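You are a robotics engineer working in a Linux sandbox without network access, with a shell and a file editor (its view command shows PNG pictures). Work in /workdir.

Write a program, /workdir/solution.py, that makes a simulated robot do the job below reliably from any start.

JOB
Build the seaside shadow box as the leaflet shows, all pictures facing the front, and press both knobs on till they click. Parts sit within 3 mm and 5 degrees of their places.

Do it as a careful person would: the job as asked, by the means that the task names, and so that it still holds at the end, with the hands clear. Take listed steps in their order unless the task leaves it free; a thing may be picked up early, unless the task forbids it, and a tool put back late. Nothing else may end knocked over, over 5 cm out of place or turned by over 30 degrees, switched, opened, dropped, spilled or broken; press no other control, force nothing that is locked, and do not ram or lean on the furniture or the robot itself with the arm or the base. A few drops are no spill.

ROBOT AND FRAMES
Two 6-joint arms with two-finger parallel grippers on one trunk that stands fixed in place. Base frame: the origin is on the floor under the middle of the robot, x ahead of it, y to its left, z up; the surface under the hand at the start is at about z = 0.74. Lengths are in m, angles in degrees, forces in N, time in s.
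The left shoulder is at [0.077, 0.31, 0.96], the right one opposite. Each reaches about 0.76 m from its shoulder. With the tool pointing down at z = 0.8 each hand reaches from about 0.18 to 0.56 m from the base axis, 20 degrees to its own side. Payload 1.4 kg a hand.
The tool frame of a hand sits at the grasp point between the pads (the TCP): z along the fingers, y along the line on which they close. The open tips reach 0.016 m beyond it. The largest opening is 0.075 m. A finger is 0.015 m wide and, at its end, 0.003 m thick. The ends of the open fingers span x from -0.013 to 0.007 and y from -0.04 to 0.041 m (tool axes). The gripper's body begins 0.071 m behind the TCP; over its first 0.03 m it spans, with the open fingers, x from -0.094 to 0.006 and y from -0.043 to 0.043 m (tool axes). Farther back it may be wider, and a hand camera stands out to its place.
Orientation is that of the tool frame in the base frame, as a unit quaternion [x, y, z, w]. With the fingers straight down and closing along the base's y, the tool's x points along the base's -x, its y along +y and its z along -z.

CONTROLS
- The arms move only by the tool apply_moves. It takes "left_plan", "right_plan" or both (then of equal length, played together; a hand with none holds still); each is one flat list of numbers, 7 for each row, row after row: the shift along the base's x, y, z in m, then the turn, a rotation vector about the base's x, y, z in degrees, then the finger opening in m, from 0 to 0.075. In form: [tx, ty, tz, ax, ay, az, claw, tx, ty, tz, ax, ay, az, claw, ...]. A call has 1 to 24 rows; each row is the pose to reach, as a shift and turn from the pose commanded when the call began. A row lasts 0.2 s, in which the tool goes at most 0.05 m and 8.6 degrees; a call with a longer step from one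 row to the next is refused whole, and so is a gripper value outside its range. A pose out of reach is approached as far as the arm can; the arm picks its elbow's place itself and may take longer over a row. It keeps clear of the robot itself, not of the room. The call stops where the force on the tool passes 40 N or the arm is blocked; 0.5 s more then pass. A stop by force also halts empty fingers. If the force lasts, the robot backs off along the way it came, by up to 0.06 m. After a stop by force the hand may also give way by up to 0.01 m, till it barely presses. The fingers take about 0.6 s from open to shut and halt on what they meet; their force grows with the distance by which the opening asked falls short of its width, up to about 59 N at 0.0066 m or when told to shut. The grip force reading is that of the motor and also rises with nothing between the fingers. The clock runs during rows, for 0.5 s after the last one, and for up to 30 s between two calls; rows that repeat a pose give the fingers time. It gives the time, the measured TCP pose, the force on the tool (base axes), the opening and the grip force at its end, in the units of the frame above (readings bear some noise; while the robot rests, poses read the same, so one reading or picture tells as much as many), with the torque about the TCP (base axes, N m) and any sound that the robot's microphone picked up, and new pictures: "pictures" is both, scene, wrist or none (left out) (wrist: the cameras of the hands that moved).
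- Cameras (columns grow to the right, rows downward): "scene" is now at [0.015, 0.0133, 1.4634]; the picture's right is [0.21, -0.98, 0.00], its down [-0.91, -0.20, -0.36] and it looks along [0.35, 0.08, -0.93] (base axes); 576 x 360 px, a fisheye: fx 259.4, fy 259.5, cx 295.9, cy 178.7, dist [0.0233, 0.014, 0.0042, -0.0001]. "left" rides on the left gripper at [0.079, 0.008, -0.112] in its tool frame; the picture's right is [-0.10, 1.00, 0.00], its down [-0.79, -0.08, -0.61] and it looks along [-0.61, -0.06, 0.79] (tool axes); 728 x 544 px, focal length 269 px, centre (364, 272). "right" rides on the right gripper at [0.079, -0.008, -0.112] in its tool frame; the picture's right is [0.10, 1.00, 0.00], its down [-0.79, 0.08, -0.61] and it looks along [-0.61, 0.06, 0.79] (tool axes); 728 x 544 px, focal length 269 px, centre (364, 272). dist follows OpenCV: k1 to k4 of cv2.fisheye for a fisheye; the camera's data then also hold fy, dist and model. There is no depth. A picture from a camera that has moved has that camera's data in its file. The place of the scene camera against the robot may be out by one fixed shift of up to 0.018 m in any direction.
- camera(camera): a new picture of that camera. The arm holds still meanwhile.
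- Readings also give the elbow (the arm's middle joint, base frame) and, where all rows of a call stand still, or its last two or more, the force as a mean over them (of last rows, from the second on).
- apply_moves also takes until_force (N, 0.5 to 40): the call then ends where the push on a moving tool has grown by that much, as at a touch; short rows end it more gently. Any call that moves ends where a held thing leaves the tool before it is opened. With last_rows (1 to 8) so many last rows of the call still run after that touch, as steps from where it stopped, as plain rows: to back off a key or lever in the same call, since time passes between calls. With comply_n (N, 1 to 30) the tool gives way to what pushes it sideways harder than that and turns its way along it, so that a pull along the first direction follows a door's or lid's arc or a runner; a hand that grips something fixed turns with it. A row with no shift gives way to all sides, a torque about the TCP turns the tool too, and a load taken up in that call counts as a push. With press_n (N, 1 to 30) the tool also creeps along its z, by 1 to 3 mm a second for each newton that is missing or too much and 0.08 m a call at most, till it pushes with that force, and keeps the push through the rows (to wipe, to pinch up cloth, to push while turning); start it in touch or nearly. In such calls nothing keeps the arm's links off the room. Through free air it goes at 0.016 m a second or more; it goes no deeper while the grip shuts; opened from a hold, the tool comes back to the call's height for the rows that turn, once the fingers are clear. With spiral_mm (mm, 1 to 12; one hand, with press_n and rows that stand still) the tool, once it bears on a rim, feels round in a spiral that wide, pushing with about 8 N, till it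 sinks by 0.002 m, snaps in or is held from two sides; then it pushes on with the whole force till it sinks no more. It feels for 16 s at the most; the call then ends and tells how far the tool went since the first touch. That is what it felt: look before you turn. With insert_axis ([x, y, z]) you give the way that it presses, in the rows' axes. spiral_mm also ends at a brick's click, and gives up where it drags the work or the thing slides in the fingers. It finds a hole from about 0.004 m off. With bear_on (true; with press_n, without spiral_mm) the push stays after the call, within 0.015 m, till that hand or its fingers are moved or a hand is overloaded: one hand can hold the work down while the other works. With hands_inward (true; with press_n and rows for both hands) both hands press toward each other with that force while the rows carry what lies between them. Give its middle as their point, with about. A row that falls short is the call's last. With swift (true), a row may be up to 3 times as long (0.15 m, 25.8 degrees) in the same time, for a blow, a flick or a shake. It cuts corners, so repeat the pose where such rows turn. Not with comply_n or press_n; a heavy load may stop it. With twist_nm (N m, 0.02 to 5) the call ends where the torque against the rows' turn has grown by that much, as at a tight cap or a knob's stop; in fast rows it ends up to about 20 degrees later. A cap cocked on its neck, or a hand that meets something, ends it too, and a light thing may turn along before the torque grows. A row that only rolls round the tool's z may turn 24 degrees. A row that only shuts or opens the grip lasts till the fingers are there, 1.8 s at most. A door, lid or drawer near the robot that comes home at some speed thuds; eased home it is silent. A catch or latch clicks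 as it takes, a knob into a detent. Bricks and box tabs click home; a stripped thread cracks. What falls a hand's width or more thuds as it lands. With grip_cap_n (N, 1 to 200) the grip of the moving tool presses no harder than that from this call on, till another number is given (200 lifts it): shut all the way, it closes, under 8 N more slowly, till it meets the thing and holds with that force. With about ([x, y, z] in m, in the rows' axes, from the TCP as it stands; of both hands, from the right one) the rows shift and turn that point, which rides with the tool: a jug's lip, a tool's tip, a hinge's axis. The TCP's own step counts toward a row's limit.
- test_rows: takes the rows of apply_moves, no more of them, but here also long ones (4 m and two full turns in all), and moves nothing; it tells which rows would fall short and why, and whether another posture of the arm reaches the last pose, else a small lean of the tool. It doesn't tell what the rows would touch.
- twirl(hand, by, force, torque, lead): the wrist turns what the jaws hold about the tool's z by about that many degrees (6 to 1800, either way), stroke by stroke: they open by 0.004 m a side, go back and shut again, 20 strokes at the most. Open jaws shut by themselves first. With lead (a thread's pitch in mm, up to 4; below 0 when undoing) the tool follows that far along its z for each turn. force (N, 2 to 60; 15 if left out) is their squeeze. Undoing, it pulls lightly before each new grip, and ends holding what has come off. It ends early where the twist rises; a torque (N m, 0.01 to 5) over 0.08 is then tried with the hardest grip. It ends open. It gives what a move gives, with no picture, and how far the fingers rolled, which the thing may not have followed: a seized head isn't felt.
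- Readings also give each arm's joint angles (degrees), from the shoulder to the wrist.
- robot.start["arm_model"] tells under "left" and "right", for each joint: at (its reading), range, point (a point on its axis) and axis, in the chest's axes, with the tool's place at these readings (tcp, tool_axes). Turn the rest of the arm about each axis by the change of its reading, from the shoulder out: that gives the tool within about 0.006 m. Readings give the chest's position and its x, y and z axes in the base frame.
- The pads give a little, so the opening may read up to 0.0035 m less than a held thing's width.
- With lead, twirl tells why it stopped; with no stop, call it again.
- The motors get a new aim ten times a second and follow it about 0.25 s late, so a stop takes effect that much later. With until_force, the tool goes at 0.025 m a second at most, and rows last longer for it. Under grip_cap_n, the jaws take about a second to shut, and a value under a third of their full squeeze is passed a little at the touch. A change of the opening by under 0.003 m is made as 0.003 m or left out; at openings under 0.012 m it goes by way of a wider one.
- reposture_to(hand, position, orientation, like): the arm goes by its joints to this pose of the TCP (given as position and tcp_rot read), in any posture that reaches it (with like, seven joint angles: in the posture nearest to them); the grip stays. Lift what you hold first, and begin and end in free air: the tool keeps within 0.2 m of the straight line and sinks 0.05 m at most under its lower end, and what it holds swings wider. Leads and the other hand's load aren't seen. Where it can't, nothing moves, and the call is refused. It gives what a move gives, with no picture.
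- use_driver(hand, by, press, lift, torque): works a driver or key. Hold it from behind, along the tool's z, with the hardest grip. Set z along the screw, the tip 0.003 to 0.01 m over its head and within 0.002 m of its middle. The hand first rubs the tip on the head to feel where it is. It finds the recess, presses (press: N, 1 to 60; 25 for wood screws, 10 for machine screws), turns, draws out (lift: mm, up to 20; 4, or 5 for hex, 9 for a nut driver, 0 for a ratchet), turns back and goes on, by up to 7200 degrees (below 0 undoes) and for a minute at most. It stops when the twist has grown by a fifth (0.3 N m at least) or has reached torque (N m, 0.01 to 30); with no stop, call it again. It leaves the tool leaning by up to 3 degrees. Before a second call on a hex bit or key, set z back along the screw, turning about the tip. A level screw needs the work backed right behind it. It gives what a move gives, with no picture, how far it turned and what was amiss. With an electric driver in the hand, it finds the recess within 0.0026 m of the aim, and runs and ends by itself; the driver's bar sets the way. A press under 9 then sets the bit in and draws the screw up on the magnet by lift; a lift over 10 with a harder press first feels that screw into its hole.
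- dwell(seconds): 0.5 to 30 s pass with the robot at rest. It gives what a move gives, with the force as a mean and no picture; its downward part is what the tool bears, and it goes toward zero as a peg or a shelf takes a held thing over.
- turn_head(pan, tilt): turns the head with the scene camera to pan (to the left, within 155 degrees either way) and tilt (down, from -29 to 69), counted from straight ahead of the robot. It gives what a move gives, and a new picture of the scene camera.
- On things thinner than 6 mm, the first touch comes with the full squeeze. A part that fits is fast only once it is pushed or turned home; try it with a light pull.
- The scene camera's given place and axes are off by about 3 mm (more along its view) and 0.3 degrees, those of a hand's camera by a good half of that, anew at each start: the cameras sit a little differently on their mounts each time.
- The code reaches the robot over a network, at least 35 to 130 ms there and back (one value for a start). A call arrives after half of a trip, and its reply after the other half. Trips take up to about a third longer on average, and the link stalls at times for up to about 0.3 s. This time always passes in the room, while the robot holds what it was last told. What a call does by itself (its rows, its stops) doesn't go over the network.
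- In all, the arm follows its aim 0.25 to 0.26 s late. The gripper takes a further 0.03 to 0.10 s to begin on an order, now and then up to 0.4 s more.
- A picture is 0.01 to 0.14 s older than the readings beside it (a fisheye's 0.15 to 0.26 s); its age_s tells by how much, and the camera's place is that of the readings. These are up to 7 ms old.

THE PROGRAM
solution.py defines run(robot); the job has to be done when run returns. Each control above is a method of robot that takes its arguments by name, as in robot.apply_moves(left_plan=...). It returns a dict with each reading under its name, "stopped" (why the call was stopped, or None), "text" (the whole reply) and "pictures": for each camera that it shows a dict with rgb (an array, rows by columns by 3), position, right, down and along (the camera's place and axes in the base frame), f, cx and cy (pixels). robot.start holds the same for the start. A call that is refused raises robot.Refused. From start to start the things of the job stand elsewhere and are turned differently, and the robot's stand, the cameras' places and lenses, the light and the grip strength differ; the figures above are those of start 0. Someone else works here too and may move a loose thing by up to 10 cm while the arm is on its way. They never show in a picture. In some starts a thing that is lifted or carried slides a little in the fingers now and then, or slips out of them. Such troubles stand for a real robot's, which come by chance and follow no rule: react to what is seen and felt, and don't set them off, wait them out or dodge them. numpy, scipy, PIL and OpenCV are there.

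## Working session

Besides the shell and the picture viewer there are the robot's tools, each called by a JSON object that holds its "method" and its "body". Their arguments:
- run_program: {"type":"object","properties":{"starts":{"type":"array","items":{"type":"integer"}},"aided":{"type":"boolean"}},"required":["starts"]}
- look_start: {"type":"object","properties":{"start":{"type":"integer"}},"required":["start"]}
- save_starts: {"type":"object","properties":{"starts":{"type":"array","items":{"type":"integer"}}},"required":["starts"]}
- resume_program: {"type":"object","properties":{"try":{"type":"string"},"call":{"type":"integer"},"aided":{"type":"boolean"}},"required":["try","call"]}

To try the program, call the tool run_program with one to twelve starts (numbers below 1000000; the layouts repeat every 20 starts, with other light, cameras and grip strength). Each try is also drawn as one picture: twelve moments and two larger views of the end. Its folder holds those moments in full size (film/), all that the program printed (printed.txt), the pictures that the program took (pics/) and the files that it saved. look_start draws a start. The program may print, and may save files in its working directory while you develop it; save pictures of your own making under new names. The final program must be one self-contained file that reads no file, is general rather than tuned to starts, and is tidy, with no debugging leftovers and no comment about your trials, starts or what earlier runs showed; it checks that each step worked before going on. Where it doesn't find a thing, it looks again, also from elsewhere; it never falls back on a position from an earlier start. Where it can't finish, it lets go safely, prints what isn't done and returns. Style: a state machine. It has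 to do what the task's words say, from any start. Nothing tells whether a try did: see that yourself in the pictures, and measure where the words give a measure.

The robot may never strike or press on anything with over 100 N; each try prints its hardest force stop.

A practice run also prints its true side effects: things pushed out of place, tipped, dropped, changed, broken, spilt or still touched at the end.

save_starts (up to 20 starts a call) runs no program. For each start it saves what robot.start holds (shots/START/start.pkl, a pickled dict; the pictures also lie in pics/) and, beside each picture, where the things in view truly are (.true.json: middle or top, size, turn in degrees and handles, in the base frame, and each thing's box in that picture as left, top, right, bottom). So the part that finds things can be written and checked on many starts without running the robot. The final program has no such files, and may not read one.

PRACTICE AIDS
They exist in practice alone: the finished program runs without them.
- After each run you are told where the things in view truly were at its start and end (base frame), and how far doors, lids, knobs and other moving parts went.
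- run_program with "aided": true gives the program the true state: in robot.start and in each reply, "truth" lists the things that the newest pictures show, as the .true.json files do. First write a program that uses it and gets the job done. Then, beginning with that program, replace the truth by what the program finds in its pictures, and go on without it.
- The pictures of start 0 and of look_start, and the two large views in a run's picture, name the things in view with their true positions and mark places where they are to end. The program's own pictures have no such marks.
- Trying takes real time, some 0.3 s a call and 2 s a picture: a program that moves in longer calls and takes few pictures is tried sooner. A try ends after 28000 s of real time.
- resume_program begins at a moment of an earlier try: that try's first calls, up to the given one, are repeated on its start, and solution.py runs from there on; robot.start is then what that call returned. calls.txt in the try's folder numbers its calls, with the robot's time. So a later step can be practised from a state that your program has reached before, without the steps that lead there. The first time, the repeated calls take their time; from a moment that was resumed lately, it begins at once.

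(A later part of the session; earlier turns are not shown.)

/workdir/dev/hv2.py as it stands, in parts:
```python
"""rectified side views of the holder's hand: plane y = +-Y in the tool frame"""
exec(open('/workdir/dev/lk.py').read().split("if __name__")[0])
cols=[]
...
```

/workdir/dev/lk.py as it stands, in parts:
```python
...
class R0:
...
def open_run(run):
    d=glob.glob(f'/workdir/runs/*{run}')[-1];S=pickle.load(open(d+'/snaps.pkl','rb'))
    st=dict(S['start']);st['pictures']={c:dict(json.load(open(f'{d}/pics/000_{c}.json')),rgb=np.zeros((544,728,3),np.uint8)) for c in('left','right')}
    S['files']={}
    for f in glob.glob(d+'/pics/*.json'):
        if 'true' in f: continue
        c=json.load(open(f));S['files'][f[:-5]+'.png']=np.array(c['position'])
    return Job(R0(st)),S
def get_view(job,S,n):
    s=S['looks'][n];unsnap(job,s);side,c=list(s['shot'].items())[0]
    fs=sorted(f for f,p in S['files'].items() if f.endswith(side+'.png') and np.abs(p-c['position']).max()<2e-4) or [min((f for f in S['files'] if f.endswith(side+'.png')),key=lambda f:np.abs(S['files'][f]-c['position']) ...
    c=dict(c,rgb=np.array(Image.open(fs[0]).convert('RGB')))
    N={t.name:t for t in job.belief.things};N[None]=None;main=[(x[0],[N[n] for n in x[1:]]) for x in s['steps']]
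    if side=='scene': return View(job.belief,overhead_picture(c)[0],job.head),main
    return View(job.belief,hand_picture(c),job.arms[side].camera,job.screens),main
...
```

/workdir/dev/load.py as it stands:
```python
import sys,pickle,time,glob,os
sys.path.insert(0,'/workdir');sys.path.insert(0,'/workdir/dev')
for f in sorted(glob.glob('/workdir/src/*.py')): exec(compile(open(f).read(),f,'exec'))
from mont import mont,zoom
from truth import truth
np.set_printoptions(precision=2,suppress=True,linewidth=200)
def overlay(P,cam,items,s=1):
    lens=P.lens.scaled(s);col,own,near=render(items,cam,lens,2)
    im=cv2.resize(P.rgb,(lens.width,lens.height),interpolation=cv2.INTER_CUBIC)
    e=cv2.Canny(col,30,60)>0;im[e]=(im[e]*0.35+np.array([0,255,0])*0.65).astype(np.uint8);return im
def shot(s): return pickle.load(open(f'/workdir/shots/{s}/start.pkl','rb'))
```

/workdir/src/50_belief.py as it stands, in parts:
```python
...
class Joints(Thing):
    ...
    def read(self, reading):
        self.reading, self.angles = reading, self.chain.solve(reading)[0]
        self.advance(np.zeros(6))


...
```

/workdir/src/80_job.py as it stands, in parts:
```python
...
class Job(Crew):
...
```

View /workdir/v/a.png

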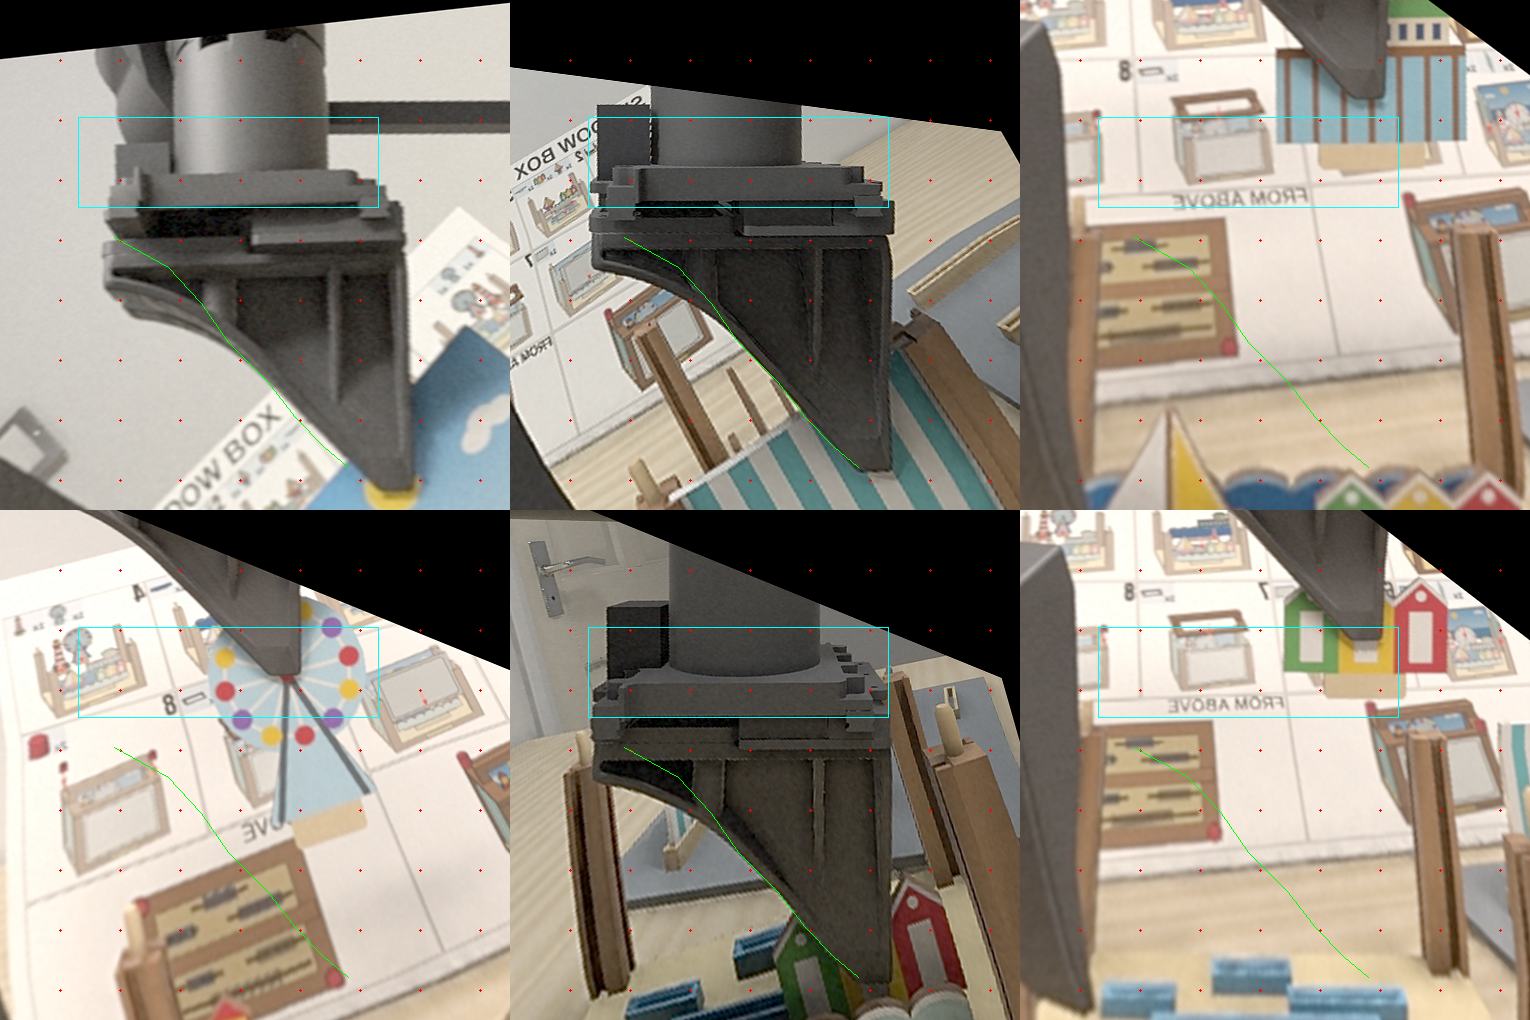

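```bash
cd /workdir && ls runs/018_start4/pics | head -30 | tr '\n' ' '; echo; awk '$1>=125 && $1<=165' runs/018_start4/log.txt | cut -c1-200;  awk '$1>=244 && $1<=275' runs/018_start4/log.txt | cut -c1-200
```

```text
000_left.json 000_left.png 000_right.json 000_right.png 000_scene.json 000_scene.png 005_scene.json 005_scene.png 008_right.json 008_right.png 012_right.json 012_right.png 018_left.json 018_left.png 021_left.json 021_left.png 025_left.json 025_left.png 027_left.json 027_left.png 036_left.json 036_left.png 040_right.json 040_right.png 043_right.json 043_right.png 044_left.json 044_left.png 062_right.json 062_right.png 
 125  259    relax (2.6 -2.0 12.6)(-0.7 -0.8 -0.5) F(-2.4 0.6 -0.6) T(-0.04 0.00 -0.01)
 125  259   lowered (-1.5, 0) h12.6
 126  260   look#31R box  500:0.89:0.89 d1.4 (0.3 -0.1 -0.0)(0.0 0.0 0.2) err(1 1 -0) y0.1 t0/0 BAD:panel board 30:0.31
 126  260     spot surf 391:0.81 d1.3 (-0.3 -0.2 0.1)(-0.1 0.1 0.0) err(1 0 -2) y0.4 t1/1 => (1.9 -2.1 12.7)(-0.8 -0.7 -0.7)
 127  261   look#32L box  500:0.88:0.87 d2.0 (-0.1 -0.5 0.0)(-0.1 -0.0 0.0) err(1 1 -0) y0.1 t0/0 
 127  261     spot surf 182:0.83 d0.8 (0.2 -0.0 -0.0)(-0.1 -0.0 -0.0) err(0 -0 -2) y0.4 t1/1 => (2.1 -3.0 12.5)(-1.0 -0.7 -0.7)
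 127  261 TROUBLE the surf does not go in
 127  261 STATE recover surf 
 128  262   jaws 3.3 (0.0 1.4 -0.0)(-0.1 -0.1 0.1) F(-1.9 1.5 -0.0) T(-0.01 0.02 0.02)
 129  266   glide (0.8 1.4 2.5)(0.2 -0.3 0.0) w3.3 F(0.0 -0.4 -1.7) T(-0.01 0.00 -0.03)
 130  267   jaws 74.9 (0.2 -0.1 0.3)(0.0 0.2 0.0) F(0.0 0.1 0.2) T(-0.05 -0.01 0.00)
 130  267 STATE survey surf 
 132  274   reach left (0.186 0.480 0.990) (-1.2 -2.3 -1.2)(-0.9 0.3 0.1) q (-58 -4 105 75 89 -5) off (0.3 -0.2 0.3 3.0 1.7 1.8) w3.3
 134  281   reach right (0.186 -0.480 0.990) (-0.7 2.2 -1.6)(-0.2 -0.3 -0.2) q (-57 -3 105 76 90 -4) off (-0.2 0.2 0.0 3.0 -0.5 1.7) w74.9
 135  283 STATE carry surf 
 137  290   reach left (0.423 0.096 0.903) (-3.4 1.0 4.3)(0.3 0.1 0.1) q (35 38 73 66 89 -48) off (0.4 -0.2 0.3 3.0 1.7 1.8) w3.3
 138  291   look#34L box  500:0.80:0.86 d3.8 (0.6 -0.8 -0.1)(-0.4 -0.3 0.0) err(2 1 -0) y-0.1 t0/0 
 140  300   reach right (0.259 -0.021 0.906) (0.7 -1.1 -0.9)(-0.2 0.1 -0.3) q (52 -3 128 30 95 101) off (-0.3 0.1 0.0 3.0 -0.5 1.7) w74.9
 141  301   look#35R box  500:0.97:0.98 d3.8 (-3.2 -2.3 -1.5)(-0.5 0.5 0.4) err(2 1 -0) y-0.0 t0/0 
 141  301     spot surf 500:0.93 d5.3 (0.0 0.1 -2.1)(0.5 1.6 0.0) err(2 1 -1) y-0.1 t2/3 => (3.3 -2.0 115.3)(0.5 1.9 -0.0)
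 141  301 STATE insert surf in hand (-1.1 -0.1 2.3)(0.7 1.8 -0.2) eyes 2
 142  303   settle 1 (-3.4 2.2 2.3)(-0.4 -1.9 0.0) -> (1.1 0.1 2.6)(-0.2 -0.5 0.0)
 143  306   glide (1.1 -1.2 0.5)(0.1 -0.4 0.0) w3.3 F(-0.6 0.5 1.2) T(0.03 0.01 0.00)
 143  306   settle 0 (1.3 -1.1 -0.4)(0.1 -0.4 0.0) -> (1.3 -1.1 -0.4)(0.1 -0.4 0.0)
 144  307   look#36R box  500:0.97:0.97 d0.3 (0.0 -0.1 0.0)(-0.0 0.0 0.0) err(2 1 -0) y-0.0 t0/0 
 144  307     spot surf 438:0.68 d1.1 (-0.9 -0.9 -0.2)(-0.1 0.2 -0.2) err(3 1 -1) y-0.2 t1/1 => (-2.3 0.3 13.7)(-0.1 0.6 -0.2)
 145  308   look#37L box  500:0.88:0.87 d2.4 (-0.3 -0.3 0.2)(-0.1 0.1 0.1) err(2 1 -0) y-0.0 t0/0 
 145  308     spot surf 187:0.85 d0.8 (-0.1 0.1 -0.2)(-0.0 0.0 0.1) err(2 -0 -1) y-0.2 t1/1 => (-2.5 -0.6 13.6)(-0.1 0.6 -0.1)
 147  310   settle 2 (2.5 0.7 -1.0)(0.1 -0.6 0.1) -> (-0.5 -0.5 -1.0)(-0.3 0.2 0.3)
 148  311    down (1.1 1.1 8.1)(0.4 -0.3 -0.0) F(0.5 0.7 3.5) T(-0.32 0.02 -0.07)
 149  315    push (2, 0.6) (2.0 -1.5 7.3)(-0.5 -0.6 -0.1) F(0.1 0.4 2.4) T(-0.23 0.07 -0.02)
 150  319    push (2, 1.3) (0.6 -1.4 7.2)(-0.6 -0.2 -0.2) F(0.7 -0.1 3.4) T(-0.30 0.01 -0.04)
 151  324    push (3, 2.0) (1.8 -1.3 7.0)(-0.4 -0.5 -0.4) F(-0.9 1.2 4.3) T(-0.34 -0.02 -0.07)
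 153  328    push (4, 2.4) (1.6 -1.8 6.6)(-0.6 -0.5 -0.1) F(0.6 0.5 4.6) T(-0.33 0.08 0.01)
 154  329    relax (1.1 -1.5 7.6)(-0.7 -0.4 -0.1) F(-1.4 1.3 -0.4) T(0.01 0.00 -0.01)
 154  329   lowered (0, 0) h7.6
 155  330   look#38R box  500:0.98:0.97 d1.0 (0.5 -0.4 0.0)(-0.0 0.0 0.3) err(2 1 -0) y0.2 t0/0 
 155  331     spot surf 438:0.80 d1.0 (-0.6 -0.3 0.3)(-0.3 -0.5 -0.0) err(2 0 -0) y-0.2 t1/1 => (-0.2 -1.5 7.9)(-0.9 -0.9 -0.4)
 156  332   look#39L box  500:0.78:0.79 d2.3 (0.8 -1.0 0.3)(0.0 0.0 -0.1) err(1 0 -0) y0.2 t0/0 
 156  332     spot surf 185:0.83 d0.8 (0.1 0.1 -0.1)(0.0 0.1 0.1) err(1 -0 -1) y0.1 t1/1 => (-0.5 -1.9 7.3)(-1.1 -0.7 -0.2)
 157  333   glide (1.8 0.1 1.7)(0.5 -0.4 0.1) w3.3 F(0.7 -0.2 -2.3) T(-0.03 0.01 -0.04)
 159  334   settle 2 (2.5 2.3 0.5)(1.5 0.3 0.2) -> (-0.6 -0.0 0.2)(0.0 -0.1 -0.0)
 160  335   look#40R box  500:0.96:0.96 d0.3 (-0.0 0.1 0.0)(-0.0 -0.0 0.0) err(1 0 -0) y0.3 t0/0 
 160  335     spot surf 427:0.68 d0.6 (-0.3 -0.2 -0.2)(-0.1 0.1 -0.1) err(2 0 -1) y0.2 t0/2 => (0.4 -0.2 13.1)(-0.1 0.2 -0.0)
 161  337   look#41L box  500:0.84:0.85 d1.5 (0.1 -0.4 0.5)(0.0 0.0 -0.1) err(1 0 -0) y0.3 t0/0 
 161  337     spot surf 187:0.87 d0.5 (0.0 0.1 -0.1)(0.1 0.0 0.0) err(1 -0 -1) y0.3 t0/2 => (0.4 -1.3 12.8)(-0.2 0.4 0.0)
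 163  339   settle 2 (-0.4 1.3 -0.2)(0.2 -0.4 -0.0) -> (0.4 0.2 -0.3)(0.0 -0.1 -0.1)
 164  340    down (0.9 2.0 9.1)(0.3 -0.1 0.2) F(0.9 -0.7 1.1) T(-0.02 0.01 0.01)
 165  344    push (2, 0.6) (0.5 -1.2 7.2)(-0.4 -0.4 0.1) F(1.0 -0.2 2.8) T(-0.28 0.07 0.03)
 244  524    relax (0.6 0.4 6.6)(-0.1 -0.7 -0.3) F(2.7 -1.9 -1.0) T(-0.03 0.03 -0.07)
 244  524   lowered (-1.5, 0) h6.6
 245  525   look#58R box  500:0.95:0.88 d1.0 (0.6 -0.2 0.0)(-0.0 -0.0 0.5) err(2 1 0) y-0.1 t0/0 
 245  525     spot surf 368:0.91 d1.0 (-0.1 -0.3 0.2)(-0.3 -0.2 -0.0) err(3 0 -1) y0.2 t1/2 => (-0.4 0.3 6.8)(-0.4 -0.9 -0.7)
 246  526   look#59L box  500:0.88:0.87 d2.4 (0.0 -0.3 0.1)(-0.1 -0.0 0.1) err(2 1 0) y-0.1 t0/0 
 246  527     spot surf 178:0.91 d0.8 (0.1 0.1 -0.1)(0.2 0.0 0.0) err(2 0 -1) y0.3 t1/2 => (-0.5 -0.6 6.6)(-0.4 -0.8 -0.7)
 246  527 TROUBLE the surf does not go in
 246  527 STATE recover surf 
 247  528   jaws 3.3 (0.2 1.1 0.2)(-0.0 -0.1 0.1) F(0.8 -0.3 -0.1) T(0.00 -0.01 -0.01)
 248  533   glide (1.2 -0.1 -1.4)(-0.0 -0.0 -0.0) w3.3 F(-0.5 -0.4 -0.5) T(-0.03 0.00 0.00)
 249  534   jaws 74.9 (0.3 0.1 0.2)(-0.0 0.0 -0.1) F(0.3 0.0 -0.1) T(-0.01 0.03 0.00)
 249  534 STATE survey surf 
 251  542   reach left (0.186 0.480 0.990) (-0.3 -1.0 -3.0)(-0.5 0.6 -0.2) q (-58 -4 105 75 89 -4) off (0.4 -0.1 0.4 2.9 2.0 1.8) w3.3
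 253  549   reach right (0.186 -0.480 0.990) (-0.3 -0.5 3.6)(0.3 -1.0 0.1) q (-56 -3 105 75 90 -3) off (-0.2 0.2 -0.0 3.0 -0.2 1.8) w74.9
 254  551 STATE carry surf 
 256  558   reach left (0.421 0.092 0.906) (-2.4 -0.3 0.3)(-0.0 0.2 -0.0) q (35 36 73 65 88 -46) off (0.4 -0.1 0.4 2.9 2.0 1.8) w3.0
 257  559   look#61L box  500:0.86:0.88 d3.8 (-0.2 -0.1 -0.5)(-0.2 0.0 0.0) err(2 1 0) y-0.1 t0/0 
 259  568   reach right (0.291 -0.016 0.854) (-0.5 -1.8 -0.3)(-0.0 -0.1 -0.3) q (50 3 139 4 99 97) off (-0.2 0.2 -0.0 3.0 -0.1 1.8) w74.9
 260  570   look#62R box  500:0.96:0.96 d3.6 (-1.5 -0.7 -1.5)(-0.3 0.3 0.3) err(2 1 0) y-0.0 t0/0 
 260  570     spot surf 500:0.87 d7.2 (-0.6 0.2 -3.0)(0.3 2.9 0.1) err(2 0 0) y0.0 t3/3 => (2.0 -1.0 118.7)(0.4 2.7 0.1)
 260  570 STATE insert surf in hand (-0.9 -0.0 4.9)(1.0 4.4 -0.4) eyes 2
 262  572   settle 2 (-2.1 1.2 -1.1)(-0.4 -2.7 -0.1) -> (0.6 -0.8 1.3)(0.1 -0.6 0.1)
 263  576   glide (0.4 0.7 -0.6)(0.2 -0.1 -0.0) w3.0 F(-0.9 0.8 0.6) T(0.05 0.01 0.01)
 263  576   settle 0 (0.4 0.8 -1.6)(0.2 -0.1 -0.0) -> (0.4 0.8 -1.6)(0.2 -0.1 -0.0)
 264  577   look#63R box  500:0.93:0.97 d0.4 (0.1 -0.1 0.0)(-0.0 -0.0 -0.0) err(2 1 0) y-0.0 t0/0 
 264  577     spot surf 500:0.76 d1.3 (-0.3 -0.8 -0.1)(-0.2 0.2 -0.2) err(2 1 -0) y-0.2 t0/2 => (-0.9 -1.5 15.1)(-0.4 0.3 -0.2)
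 265  578   look#64L box  500:0.88:0.82 d2.1 (-0.4 -0.5 -0.0)(-0.2 0.1 0.1) err(2 1 0) y-0.0 t0/0 
 265  579     spot surf 180:0.88 d0.7 (-0.0 0.0 -0.1)(-0.0 -0.0 -0.0) err(1 1 -0) y-0.3 t0/2 => (-0.9 -2.5 15.0)(-0.3 0.3 -0.2)
 271  585   settle 6 (0.9 2.5 -2.4)(0.3 -0.3 0.2) -> (-0.4 -0.4 0.1)(-0.8 -0.0 -0.2)
 272  586    down (0.6 0.9 7.2)(0.7 0.1 0.2) F(-0.6 0.0 1.3) T(0.00 0.01 0.02)
 273  590    push (2, 0.6) (0.1 -0.2 1.9)(0.2 -0.1 -0.0) F(0.9 -0.7 0.6) T(-0.02 0.00 0.00)
 274  591    down (1.0 0.5 -0.6)(0.4 -0.1 -0.2) F(-1.6 0.8 3.1) T(-0.02 0.04 0.00)
 275  592    relax (1.0 0.6 0.0)(0.4 -0.1 0.0) F(-0.9 0.2 0.6) T(-0.02 0.01 0.04)
 275  592   lowered (0, 0) h0.0
```

```bash
cd /workdir && awk '$1>=636 && $1<=695' runs/018_start4/log.txt | cut -c1-200
```

```text
 636 1211   jaws 3.3 (0.1 -0.4 -0.1)(-0.0 -0.0 0.0) F(0.9 0.3 -0.1) T(-0.01 -0.02 0.04)
 637 1214   glide (0.3 -0.9 0.9)(-0.1 -0.0 -0.1) w3.3 F(0.9 0.0 -1.1) T(-0.02 0.01 0.02)
 637 1214 STATE carry pane 
 637 1214   reach right (0.329 0.065 0.966) NO WAY
 639 1221   reach left (0.186 0.480 0.990) (-1.8 -0.7 2.5)(-0.7 -0.8 0.2) q (-58 -3 105 75 89 -5) off (0.7 0.1 0.2 3.1 1.9 1.9) w33.7
 641 1228   reach right (0.329 0.065 0.966) (0.6 -0.1 4.1)(-0.4 -0.3 0.2) q (55 39 54 75 79 -51) off (-0.6 -0.1 0.4 2.3 -0.4 1.6) w3.3
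 642 1229   look#170R box  500:0.90:0.63 d2.8 (-4.2 3.2 4.9)(0.5 0.7 0.1) err(2 0 -1) y-0.5 t0/0 BAD:boat 204:0.06,pier 379:0.30,lighthouse 431:0.21,big wheel 500:0.22
 643 1236   reach left (0.227 0.186 0.912) (-0.9 0.2 -2.3)(0.3 -0.1 0.1) q (13 -31 145 45 74 51) off (0.7 0.1 0.2 3.1 1.9 1.9) w33.7
 644 1237   look#171L box  500:0.94:0.85 d2.4 (1.9 -3.4 -2.0)(-0.6 0.1 -0.4) err(2 0 -0) y-0.5 t0/0 BAD:big wheel 143:0.19
 644 1237     spot pane 500:0.60 d10.2 (-0.4 -0.6 1.3)(-0.4 0.6 -0.1) err(3 0 -0) y0.1 t1/1 => (2.6 -3.4 123.4)(-1.2 -0.3 -0.3)
 644 1237 STATE insert pane in hand (0.3 0.0 -0.2)(-0.4 -0.7 0.1) eyes 2
 645 1239   settle 1 (2.7 -3.4 2.6)(-1.2 -0.3 0.3) -> (0.8 -1.4 1.1)(-0.7 0.1 0.1)
 646 1240   glide (0.3 0.4 0.3)(-0.4 -0.1 -0.1) w3.3 F(0.4 0.1 -0.6) T(0.02 0.01 0.04)
 646 1240   settle 0 (0.4 -0.2 -0.7)(-0.4 -0.1 -0.1) -> (0.4 -0.2 -0.7)(-0.4 -0.1 -0.1)
 647 1242   look#172L box  500:0.96:0.85 d0.2 (0.1 0.0 -0.2)(-0.0 -0.0 -0.0) err(2 0 -0) y-0.5 t0/0 BAD:pier 156:0.27,lighthouse 190:0.35,big wheel 212:0.25
 647 1242     spot pane 500:0.56 d1.3 (-0.2 -0.6 -0.1)(-0.0 0.1 0.0) err(2 1 -1) y-0.4 t0/1 => (0.2 -0.8 96.7)(-0.5 0.1 0.1)
 648 1243   look#173R box  500:0.85:0.60 d0.9 (-1.0 -0.7 0.4)(-0.1 0.1 0.1) err(2 0 -0) y-0.5 t0/0 BAD:boat 231:0.08,wave 500:0.37,pier 445:0.28,lighthouse 500:0.22,big wheel 500:0.23
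 648 1243     spot pane 500:0.27 d1.2 (0.0 0.0 0.0)(0.0 0.0 0.0) err(2 0 -1) y-0.6 t0/1 => (0.5 -0.6 97.1)(-0.3 0.2 -0.0)
 651 1246   settle 3 (0.6 -0.6 -2.1)(-0.3 0.2 0.0) -> (0.1 -0.1 0.1)(-0.4 0.1 -0.0)
 652 1247    down (0.1 0.0 87.8)(-1.0 -0.1 -0.1) F(-1.6 -2.1 0.4) T(-0.03 0.00 -0.01)
 653 1252    push (2, 0.6) (0.1 -1.2 75.1)(-1.0 -0.3 0.0) F(1.4 1.6 -0.3) T(0.06 -0.03 0.00)
 654 1253    down (0.6 0.3 61.4)(-0.7 -0.3 -0.2) F(0.7 0.7 0.1) T(0.02 0.02 0.00)
 655 1254    down (-0.3 -0.1 47.3)(-0.7 0.2 0.1) F(-0.4 0.4 0.2) T(-0.02 0.03 -0.05)
 656 1255    down (-0.1 0.3 34.2)(-0.2 0.4 0.0) F(0.3 1.3 0.1) T(-0.03 -0.01 -0.05)
 657 1256    down (-0.3 -0.6 20.1)(-1.0 -0.1 0.0) F(-2.2 -3.0 -0.8) T(0.02 -0.02 -0.02)
 658 1257    down (-0.3 0.1 3.2)(-0.2 0.4 0.0) F(0.8 1.2 -0.6) T(-0.02 -0.03 -0.01)
 659 1259    down (-1.2 -0.7 0.6)(-0.2 0.4 0.0) F(-0.6 -1.7 2.0) T(0.12 0.06 -0.02)
 660 1259    down (-0.7 -0.3 0.4)(-0.2 0.4 0.0) F(-1.2 -1.6 3.3) T(0.09 0.12 -0.02)
 661 1262    push (3, 0.0) (-1.4 -1.3 0.2)(-0.4 0.5 0.2) F(0.3 -0.5 4.6) T(0.20 0.11 -0.03)
 662 1263    relax (-1.5 -0.2 1.4)(-0.3 0.6 0.1) F(-1.0 0.0 -0.1) T(-0.05 0.01 -0.04)
 662 1263   lowered (0, 0) h1.4
 663 1264   look#174L box  500:0.85:0.77 d1.0 (-0.5 0.5 0.0)(-0.0 -0.0 0.0) err(2 1 -0) y-0.5 t0/0 BAD:beach huts 152:0.34,boat 26:0.00
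 663 1264     spot pane 500:0.47 d2.0 (-0.2 -1.9 -0.1)(-0.9 0.1 0.3) err(1 1 -0) y-0.1 t1/0 => (-1.1 -2.6 1.2)(-1.2 0.7 0.5)
 664 1266   look#175R box  500:0.50:0.50/500:0.59:0.52 d1.9 (-0.1 -1.9 0.7)(-0.3 0.2 -0.1) err(2 1 -0) y-0.5 t0/0 BAD:boat 485:0.05,wave 500:0.28,pier 500:0.21,lighthouse 500:0.12,big wheel 500:0.17,t
 664 1266     spot pane 447:0.02 d1.8 (0.0 0.0 0.0)(0.0 0.0 0.0) err(2 1 -1) y-0.1 t1/0 => (-1.2 -1.3 0.4)(-0.9 0.7 0.4)
 664 1266 STATE release pane 
 665 1268   jaws 12.2 (0.1 -1.0 0.1)(0.0 0.1 0.0) F(0.4 0.7 0.1) T(-0.07 0.00 0.01)
 666 1268   glide (-0.7 0.3 -3.3)(0.4 0.4 -0.0) w12.2 F(0.1 -0.6 -1.2) T(0.01 -0.04 0.02)
 666 1268 STATE inspect pane 
 667 1269   look#176L box  500:0.82:0.76 d1.0 (0.0 0.1 0.0)(-0.0 -0.0 0.0) err(3 1 -0) y-0.5 t0/0 BAD:boat 127:0.17,big wheel 342:0.38
 667 1270     spot pane 500:0.39 d2.0 (0.0 0.0 0.0)(0.0 0.0 0.0) err(2 1 -0) y-0.5 t0/0 => (0.0 0.0 0.2)(0.0 0.0 0.0)
 668 1271   look#177R box  500:0.80:0.57 d1.8 (-0.1 0.3 0.9)(0.1 -0.0 0.1) err(2 1 -0) y-0.4 t0/0 BAD:boat 373:0.04,wave 500:0.31,pier 500:0.26,lighthouse 500:0.15,big wheel 500:0.19,top frame 41:0.07
 668 1271     spot pane 500:0.19 d3.7 (0.0 0.0 0.0)(0.0 0.0 0.0) err(2 1 -0) y-0.4 t0/0 => (0.0 0.0 0.2)(0.0 0.0 0.0)
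 669 1272   look#178L box  500:0.87:0.76 d0.2 (0.0 0.0 0.0)(0.0 -0.0 -0.0) err(2 1 -0) y-0.4 t0/0 BAD:boat 128:0.16,big wheel 341:0.36
 669 1272     spot pane 500:0.38 d7.6 (0.0 0.0 0.0)(0.0 0.0 0.0) err(2 1 -0) y-0.4 t0/0 => (0.0 0.0 0.2)(0.0 0.0 0.0)
 670 1273   look#179R box  500:0.81:0.57 d0.4 (-0.0 0.0 0.0)(0.0 0.0 0.0) err(2 1 -0) y-0.4 t0/0 BAD:boat 391:0.05,wave 500:0.30,pier 500:0.24,lighthouse 500:0.13,big wheel 500:0.19,top frame 40:0.12
 670 1274     spot pane 500:0.20 d12.5 (0.0 0.0 0.0)(0.0 0.0 0.0) err(2 1 -0) y-0.4 t0/0 => (0.0 0.0 0.2)(0.0 0.0 0.0)
 670 1274 TROUBLE the pane is not seen in its place
 670 1274 STATE recover pane 
 671 1274   jaws 33.7 (0.4 -0.2 0.2)(-0.0 0.1 0.1) F(0.7 0.1 0.3) T(0.03 0.02 -0.02)
 672 1275   jaws 12.2 (-0.1 -0.5 0.3)(-0.0 0.2 -0.1) F(0.3 0.2 -0.8) T(0.04 -0.03 0.03)
 673 1276   glide (0.4 1.1 -1.8)(-0.0 0.0 0.2) w12.2 F(0.1 1.0 -0.6) T(-0.02 -0.02 -0.01)
 673 1276 STATE survey pane 
 674 1278   reach left (0.186 0.480 0.990) (1.4 0.5 2.8)(-0.8 -0.4 0.1) q (-58 -4 106 75 89 -4) off (0.7 0.1 0.1 3.0 2.0 2.0) w33.7
 676 1281   reach right (0.186 -0.480 0.990) (-1.5 0.4 -4.7)(-0.1 1.1 0.1) q (-57 -4 104 76 90 -4) off (-0.5 0.1 0.4 2.5 -0.4 1.7) w12.2
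 677 1283 STATE pick pane x0 lean-15 yaw-0
 679 1287   reach right (0.328 0.065 0.873) (-0.4 -1.7 0.2)(-0.0 0.3 -0.2) q (56 38 76 52 79 -51) off (-0.6 0.1 0.4 2.5 -0.4 1.7) w22.4
 680 1288   look#181R box  500:0.65:0.55 d5.2 (-1.4 -1.4 1.9)(-0.2 0.5 -0.0) err(2 1 -0) y-0.5 t0/0 BAD:boat 393:0.05,wave 500:0.32,pier 500:0.28,lighthouse 500:0.16,big wheel 500:0.21,pane 475:0.37
 680 1288   settle 0 (-0.1 -1.4 2.0)(0.3 -0.0 -0.3) -> (-0.1 -1.4 2.0)(0.3 -0.0 -0.3)
 681 1289   glide (0.1 -1.9 0.5)(-0.4 -0.2 0.1) w22.4 F(-1.4 0.8 0.5) T(0.00 -0.01 0.02)
 682 1290   look#182R box  500:0.72:0.54 d1.5 (0.3 0.2 0.3)(-0.0 0.1 -0.2) err(2 0 -0) y-0.5 t0/0 BAD:surf 475:0.37,boat 491:0.07,wave 500:0.24,pier 500:0.19,lighthouse 500:0.12,big wheel 500:0.21,pan
 686 1292   settle 4 (-0.3 -2.7 -1.6)(-0.3 -0.1 -0.0) -> (0.0 -0.4 0.4)(0.1 -0.3 0.1)
 687 1293   jaws 3.3 (-0.3 -0.6 -0.1)(0.2 -0.0 -0.0) F(0.6 1.0 0.0) T(-0.01 0.06 0.07)
 687 1293 STATE insert pane in hand (0.2 0.0 -0.2)(-0.0 -0.3 -0.0) eyes 1
 688 1294    relax (-0.2 0.5 -0.7)(0.8 -0.1 -0.2) F(-0.1 -0.6 0.3) T(0.01 0.00 0.03)
 688 1294   lowered (0, 0) h-0.7
 689 1296   look#183R box  500:0.74:0.75 d2.4 (-0.6 -0.7 0.5)(-0.0 0.0 0.0) err(1 0 -0) y-0.5 t0/0 BAD:big wheel 500:0.18
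 689 1296     spot pane 469:0.15 d6.5 (0.0 0.0 0.0)(0.0 0.0 0.0) err(2 1 -2) y-0.8 t1/1 => (-0.3 0.9 -0.2)(0.8 0.1 -0.3)
 689 1296 STATE release pane 
 690 1297   jaws 12.2 (0.9 -0.5 1.1)(-0.1 0.2 0.0) F(1.6 2.1 -0.3) T(-0.03 0.01 -0.02)
 691 1298   glide (0.2 0.3 0.4)(-0.0 0.0 0.0) w12.2 F(1.6 0.9 -1.3) T(0.03 -0.04 -0.01)
 691 1298 STATE inspect pane 
 692 1299   look#184R box  500:0.76:0.77 d3.1 (0.6 1.0 0.6)(0.1 0.0 -0.1) err(2 0 -0) y-0.6 t0/0 BAD:big wheel 500:0.19
 692 1299     spot pane 473:0.23 d3.8 (0.0 0.0 0.0)(0.0 0.0 0.0) err(2 0 -0) y-0.6 t0/0 => (0.0 0.0 0.0)(0.0 0.0 0.0)
 693 1301   look#185R box  500:0.74:0.77 d0.3 (0.0 -0.0 0.0)(-0.0 0.0 0.0) err(2 0 -0) y-0.6 t0/0 BAD:big wheel 500:0.17
 693 1301     spot pane 500:0.28 d12.8 (0.0 0.0 0.0)(0.0 0.0 0.0) err(2 0 -0) y-0.6 t0/0 => (0.0 0.0 0.0)(0.0 0.0 0.0)
 693 1301 TROUBLE the pane is not seen in its place
 693 1301 STATE recover pane 
 694 1302   jaws 33.7 (-0.8 0.6 -1.0)(-0.0 -0.2 -0.0) F(-0.1 -0.7 -0.6) T(0.05 0.00 -0.02)
 695 1302   jaws 12.2 (0.1 -0.6 0.1)(-0.1 0.1 -0.0) F(1.0 1.1 -0.8) T(0.01 0.02 -0.01)
```

```bash
cd /workdir && python3 - <<'E'
s=open('dev/lk.py').read()
a=s.index("    S['files']={}");b=s.index("    return Job(R0")
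s=s[:a]+"    S['files']=sorted((f for f in glob.glob(d+'/pics/*.png') if '/000_' not in f),key=lambda f:int(os.path.basename(f).split('_')[0]))\n    assert len(S['files'])==len(S['looks']),(len(S['files']),len(S['looks']))\n"+s[b:]
a=s.index("    fs=sorted(");b=s.index("    c=dict(c,rgb")
s=s[:a]+"    fs=[S['files'][n]]\n"+s[b:]
open('dev/lk.py','w').write(s)
E
python3 dev/lk.py 018_start4 171,176,177 130,60,600,380
```

```text
171 [np.True_, {'count': 500, 'share': 0.5950450301170349, 'seen': True, 'clear': True, 'missing': False}]
176 [np.True_, {'count': 500, 'share': 0.3941475450992584, 'seen': False, 'clear': False, 'missing': True}]
177 [np.True_, {'count': 500, 'share': 0.1864718794822693, 'seen': False, 'clear': False, 'missing': True}]
```

View /workdir/v/a.png

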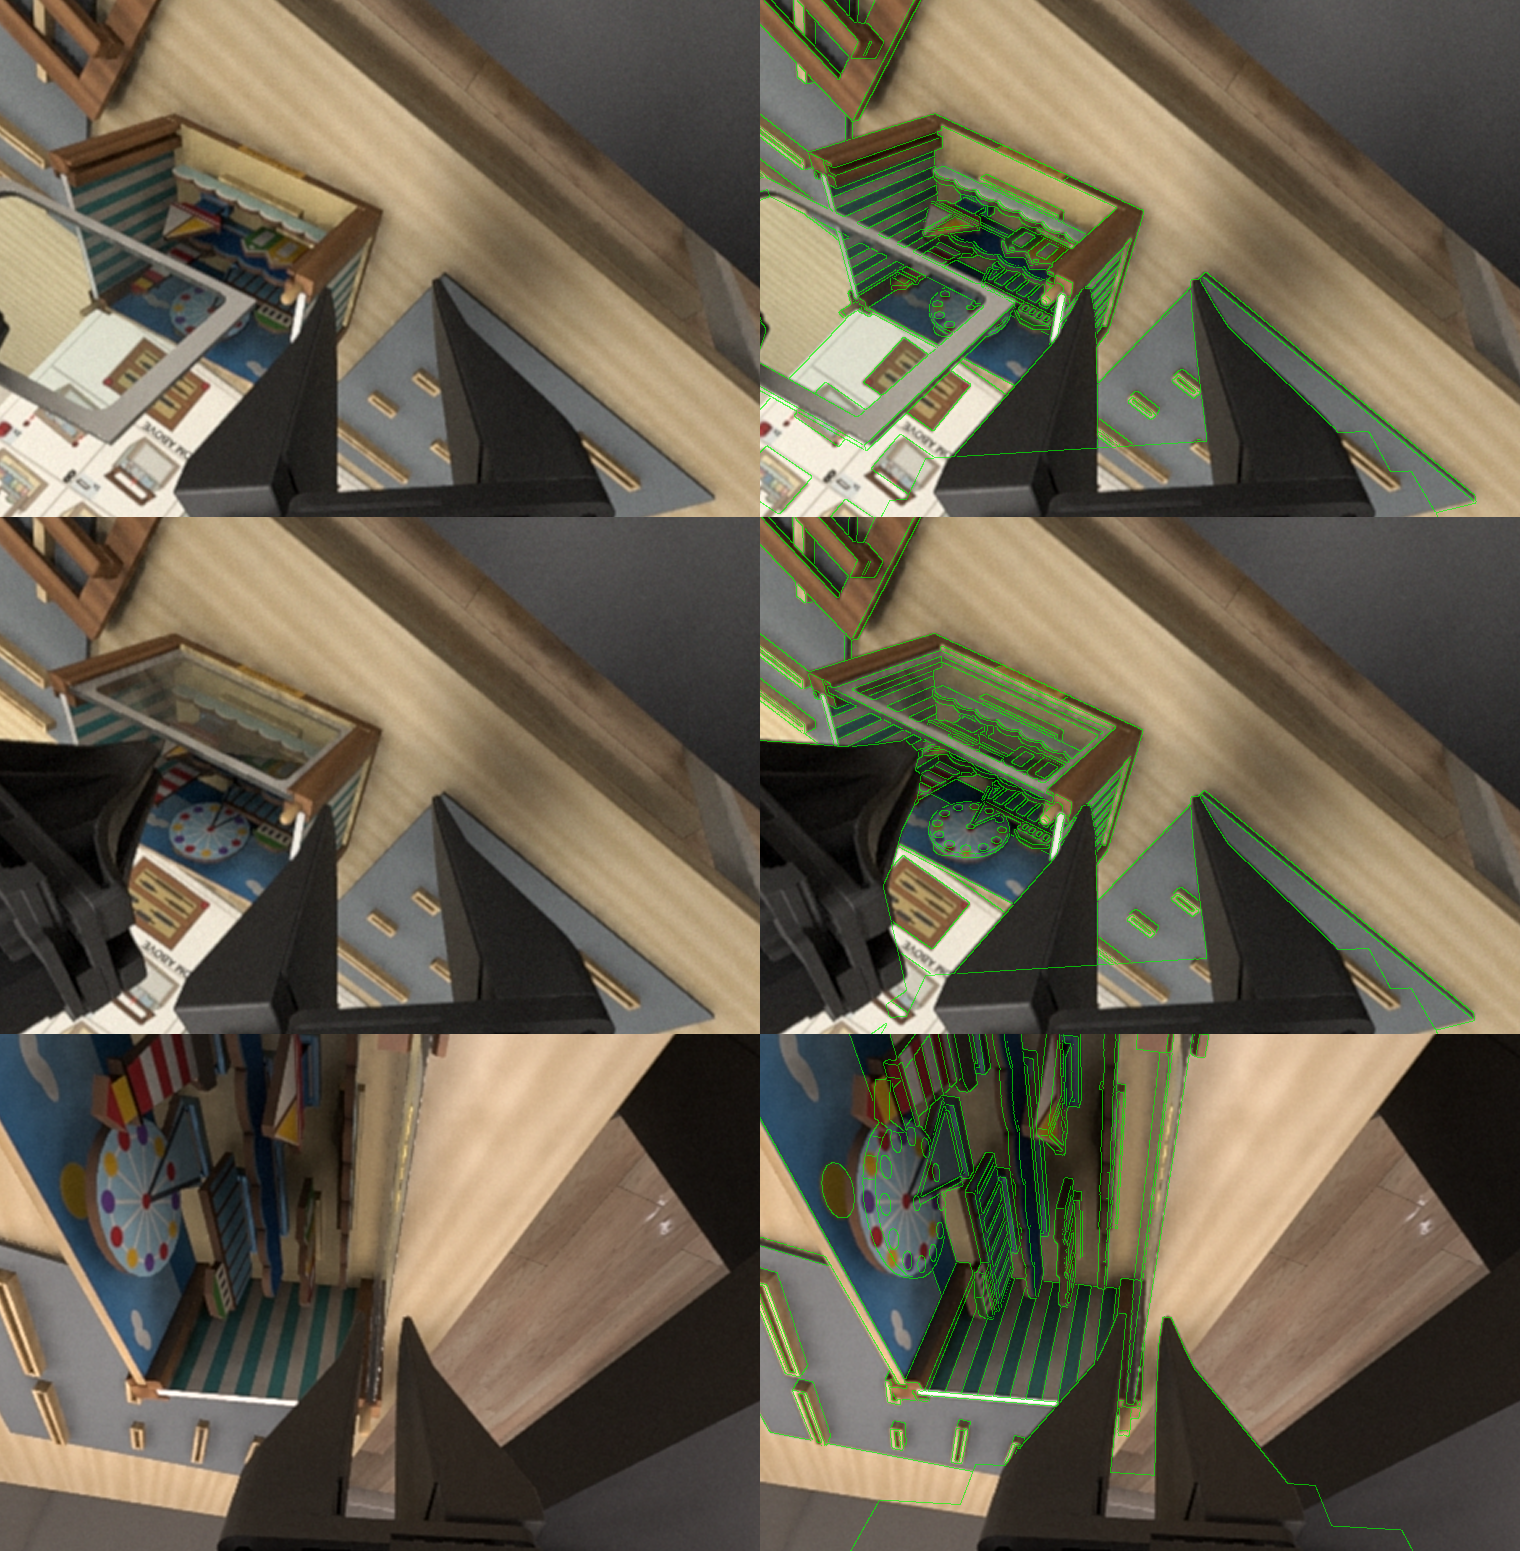

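```bash
cd /workdir && wc -l src/*.py dev/*.py && cat build.sh && ls runs | tail -20
```

```text
     8 src/00_head.py
    85 src/10_geometry.py
    68 src/15_chain.py
   162 src/20_render.py
   204 src/30_track.py
   254 src/40_parts.py
   137 src/50_belief.py
   200 src/55_view.py
   240 src/60_arm.py
   157 src/65_kit.py
   300 src/70_plan.py
    69 src/72_fitting.py
   194 src/75_crew.py
   280 src/80_job.py
    40 dev/ba.py
    32 dev/base.py
    71 dev/boxmodel.py
    18 dev/cam.py
    34 dev/cheat.py
    41 dev/click_box.py
   121 dev/dbg.py
    17 dev/e1.py
    17 dev/e2.py
    37 dev/e3.py
    36 dev/e4.py
    40 dev/e5.py
    19 dev/exp2.py
    27 dev/f1.py
     4 dev/f10.py
    15 dev/f11.py
    20 dev/f12.py
    17 dev/f2.py
     5 dev/f3.py
    27 dev/f4.py
    34 dev/f5.py
    22 dev/f6.py
     8 dev/f7.py
     7 dev/f8.py
     7 dev/f9.py
    18 dev/fg.py
    14 dev/hv.py
    14 dev/hv2.py
    28 dev/kin.py
    30 dev/lk.py
    11 dev/load.py
    10 dev/m2.py
    44 dev/mock.py
    24 dev/off.py
    28 dev/off2.py
    46 dev/ortho.py
    12 dev/p1.py
    12 dev/pair.py
    23 dev/parts2.py
    60 dev/pl.py
    28 dev/s1.py
    18 dev/sh.py
    14 dev/t1.py
     9 dev/t2.py
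    28 dev/t3.py
    30 dev/t4.py
    17 dev/t5.py
     7 dev/truth.py
    31 dev/util.py
    18 dev/x1.py
    15 dev/x1a.py
  3663 total
#!/bin/bash
# usage: build.sh [extra dev files]
cd /workdir; cat src/*.py "$@" > solution.py; python3 -m py_compile solution.py && wc -l solution.py
012_start1
012_start2
012_start3
013_start0
013_start1
013_start2
013_start3
013_start4
013_start5
013_start6
013_start7
014_start0
015_start7
016_start0
016_start3
017_start0
018_start1
018_start2
018_start4
018_start6
```

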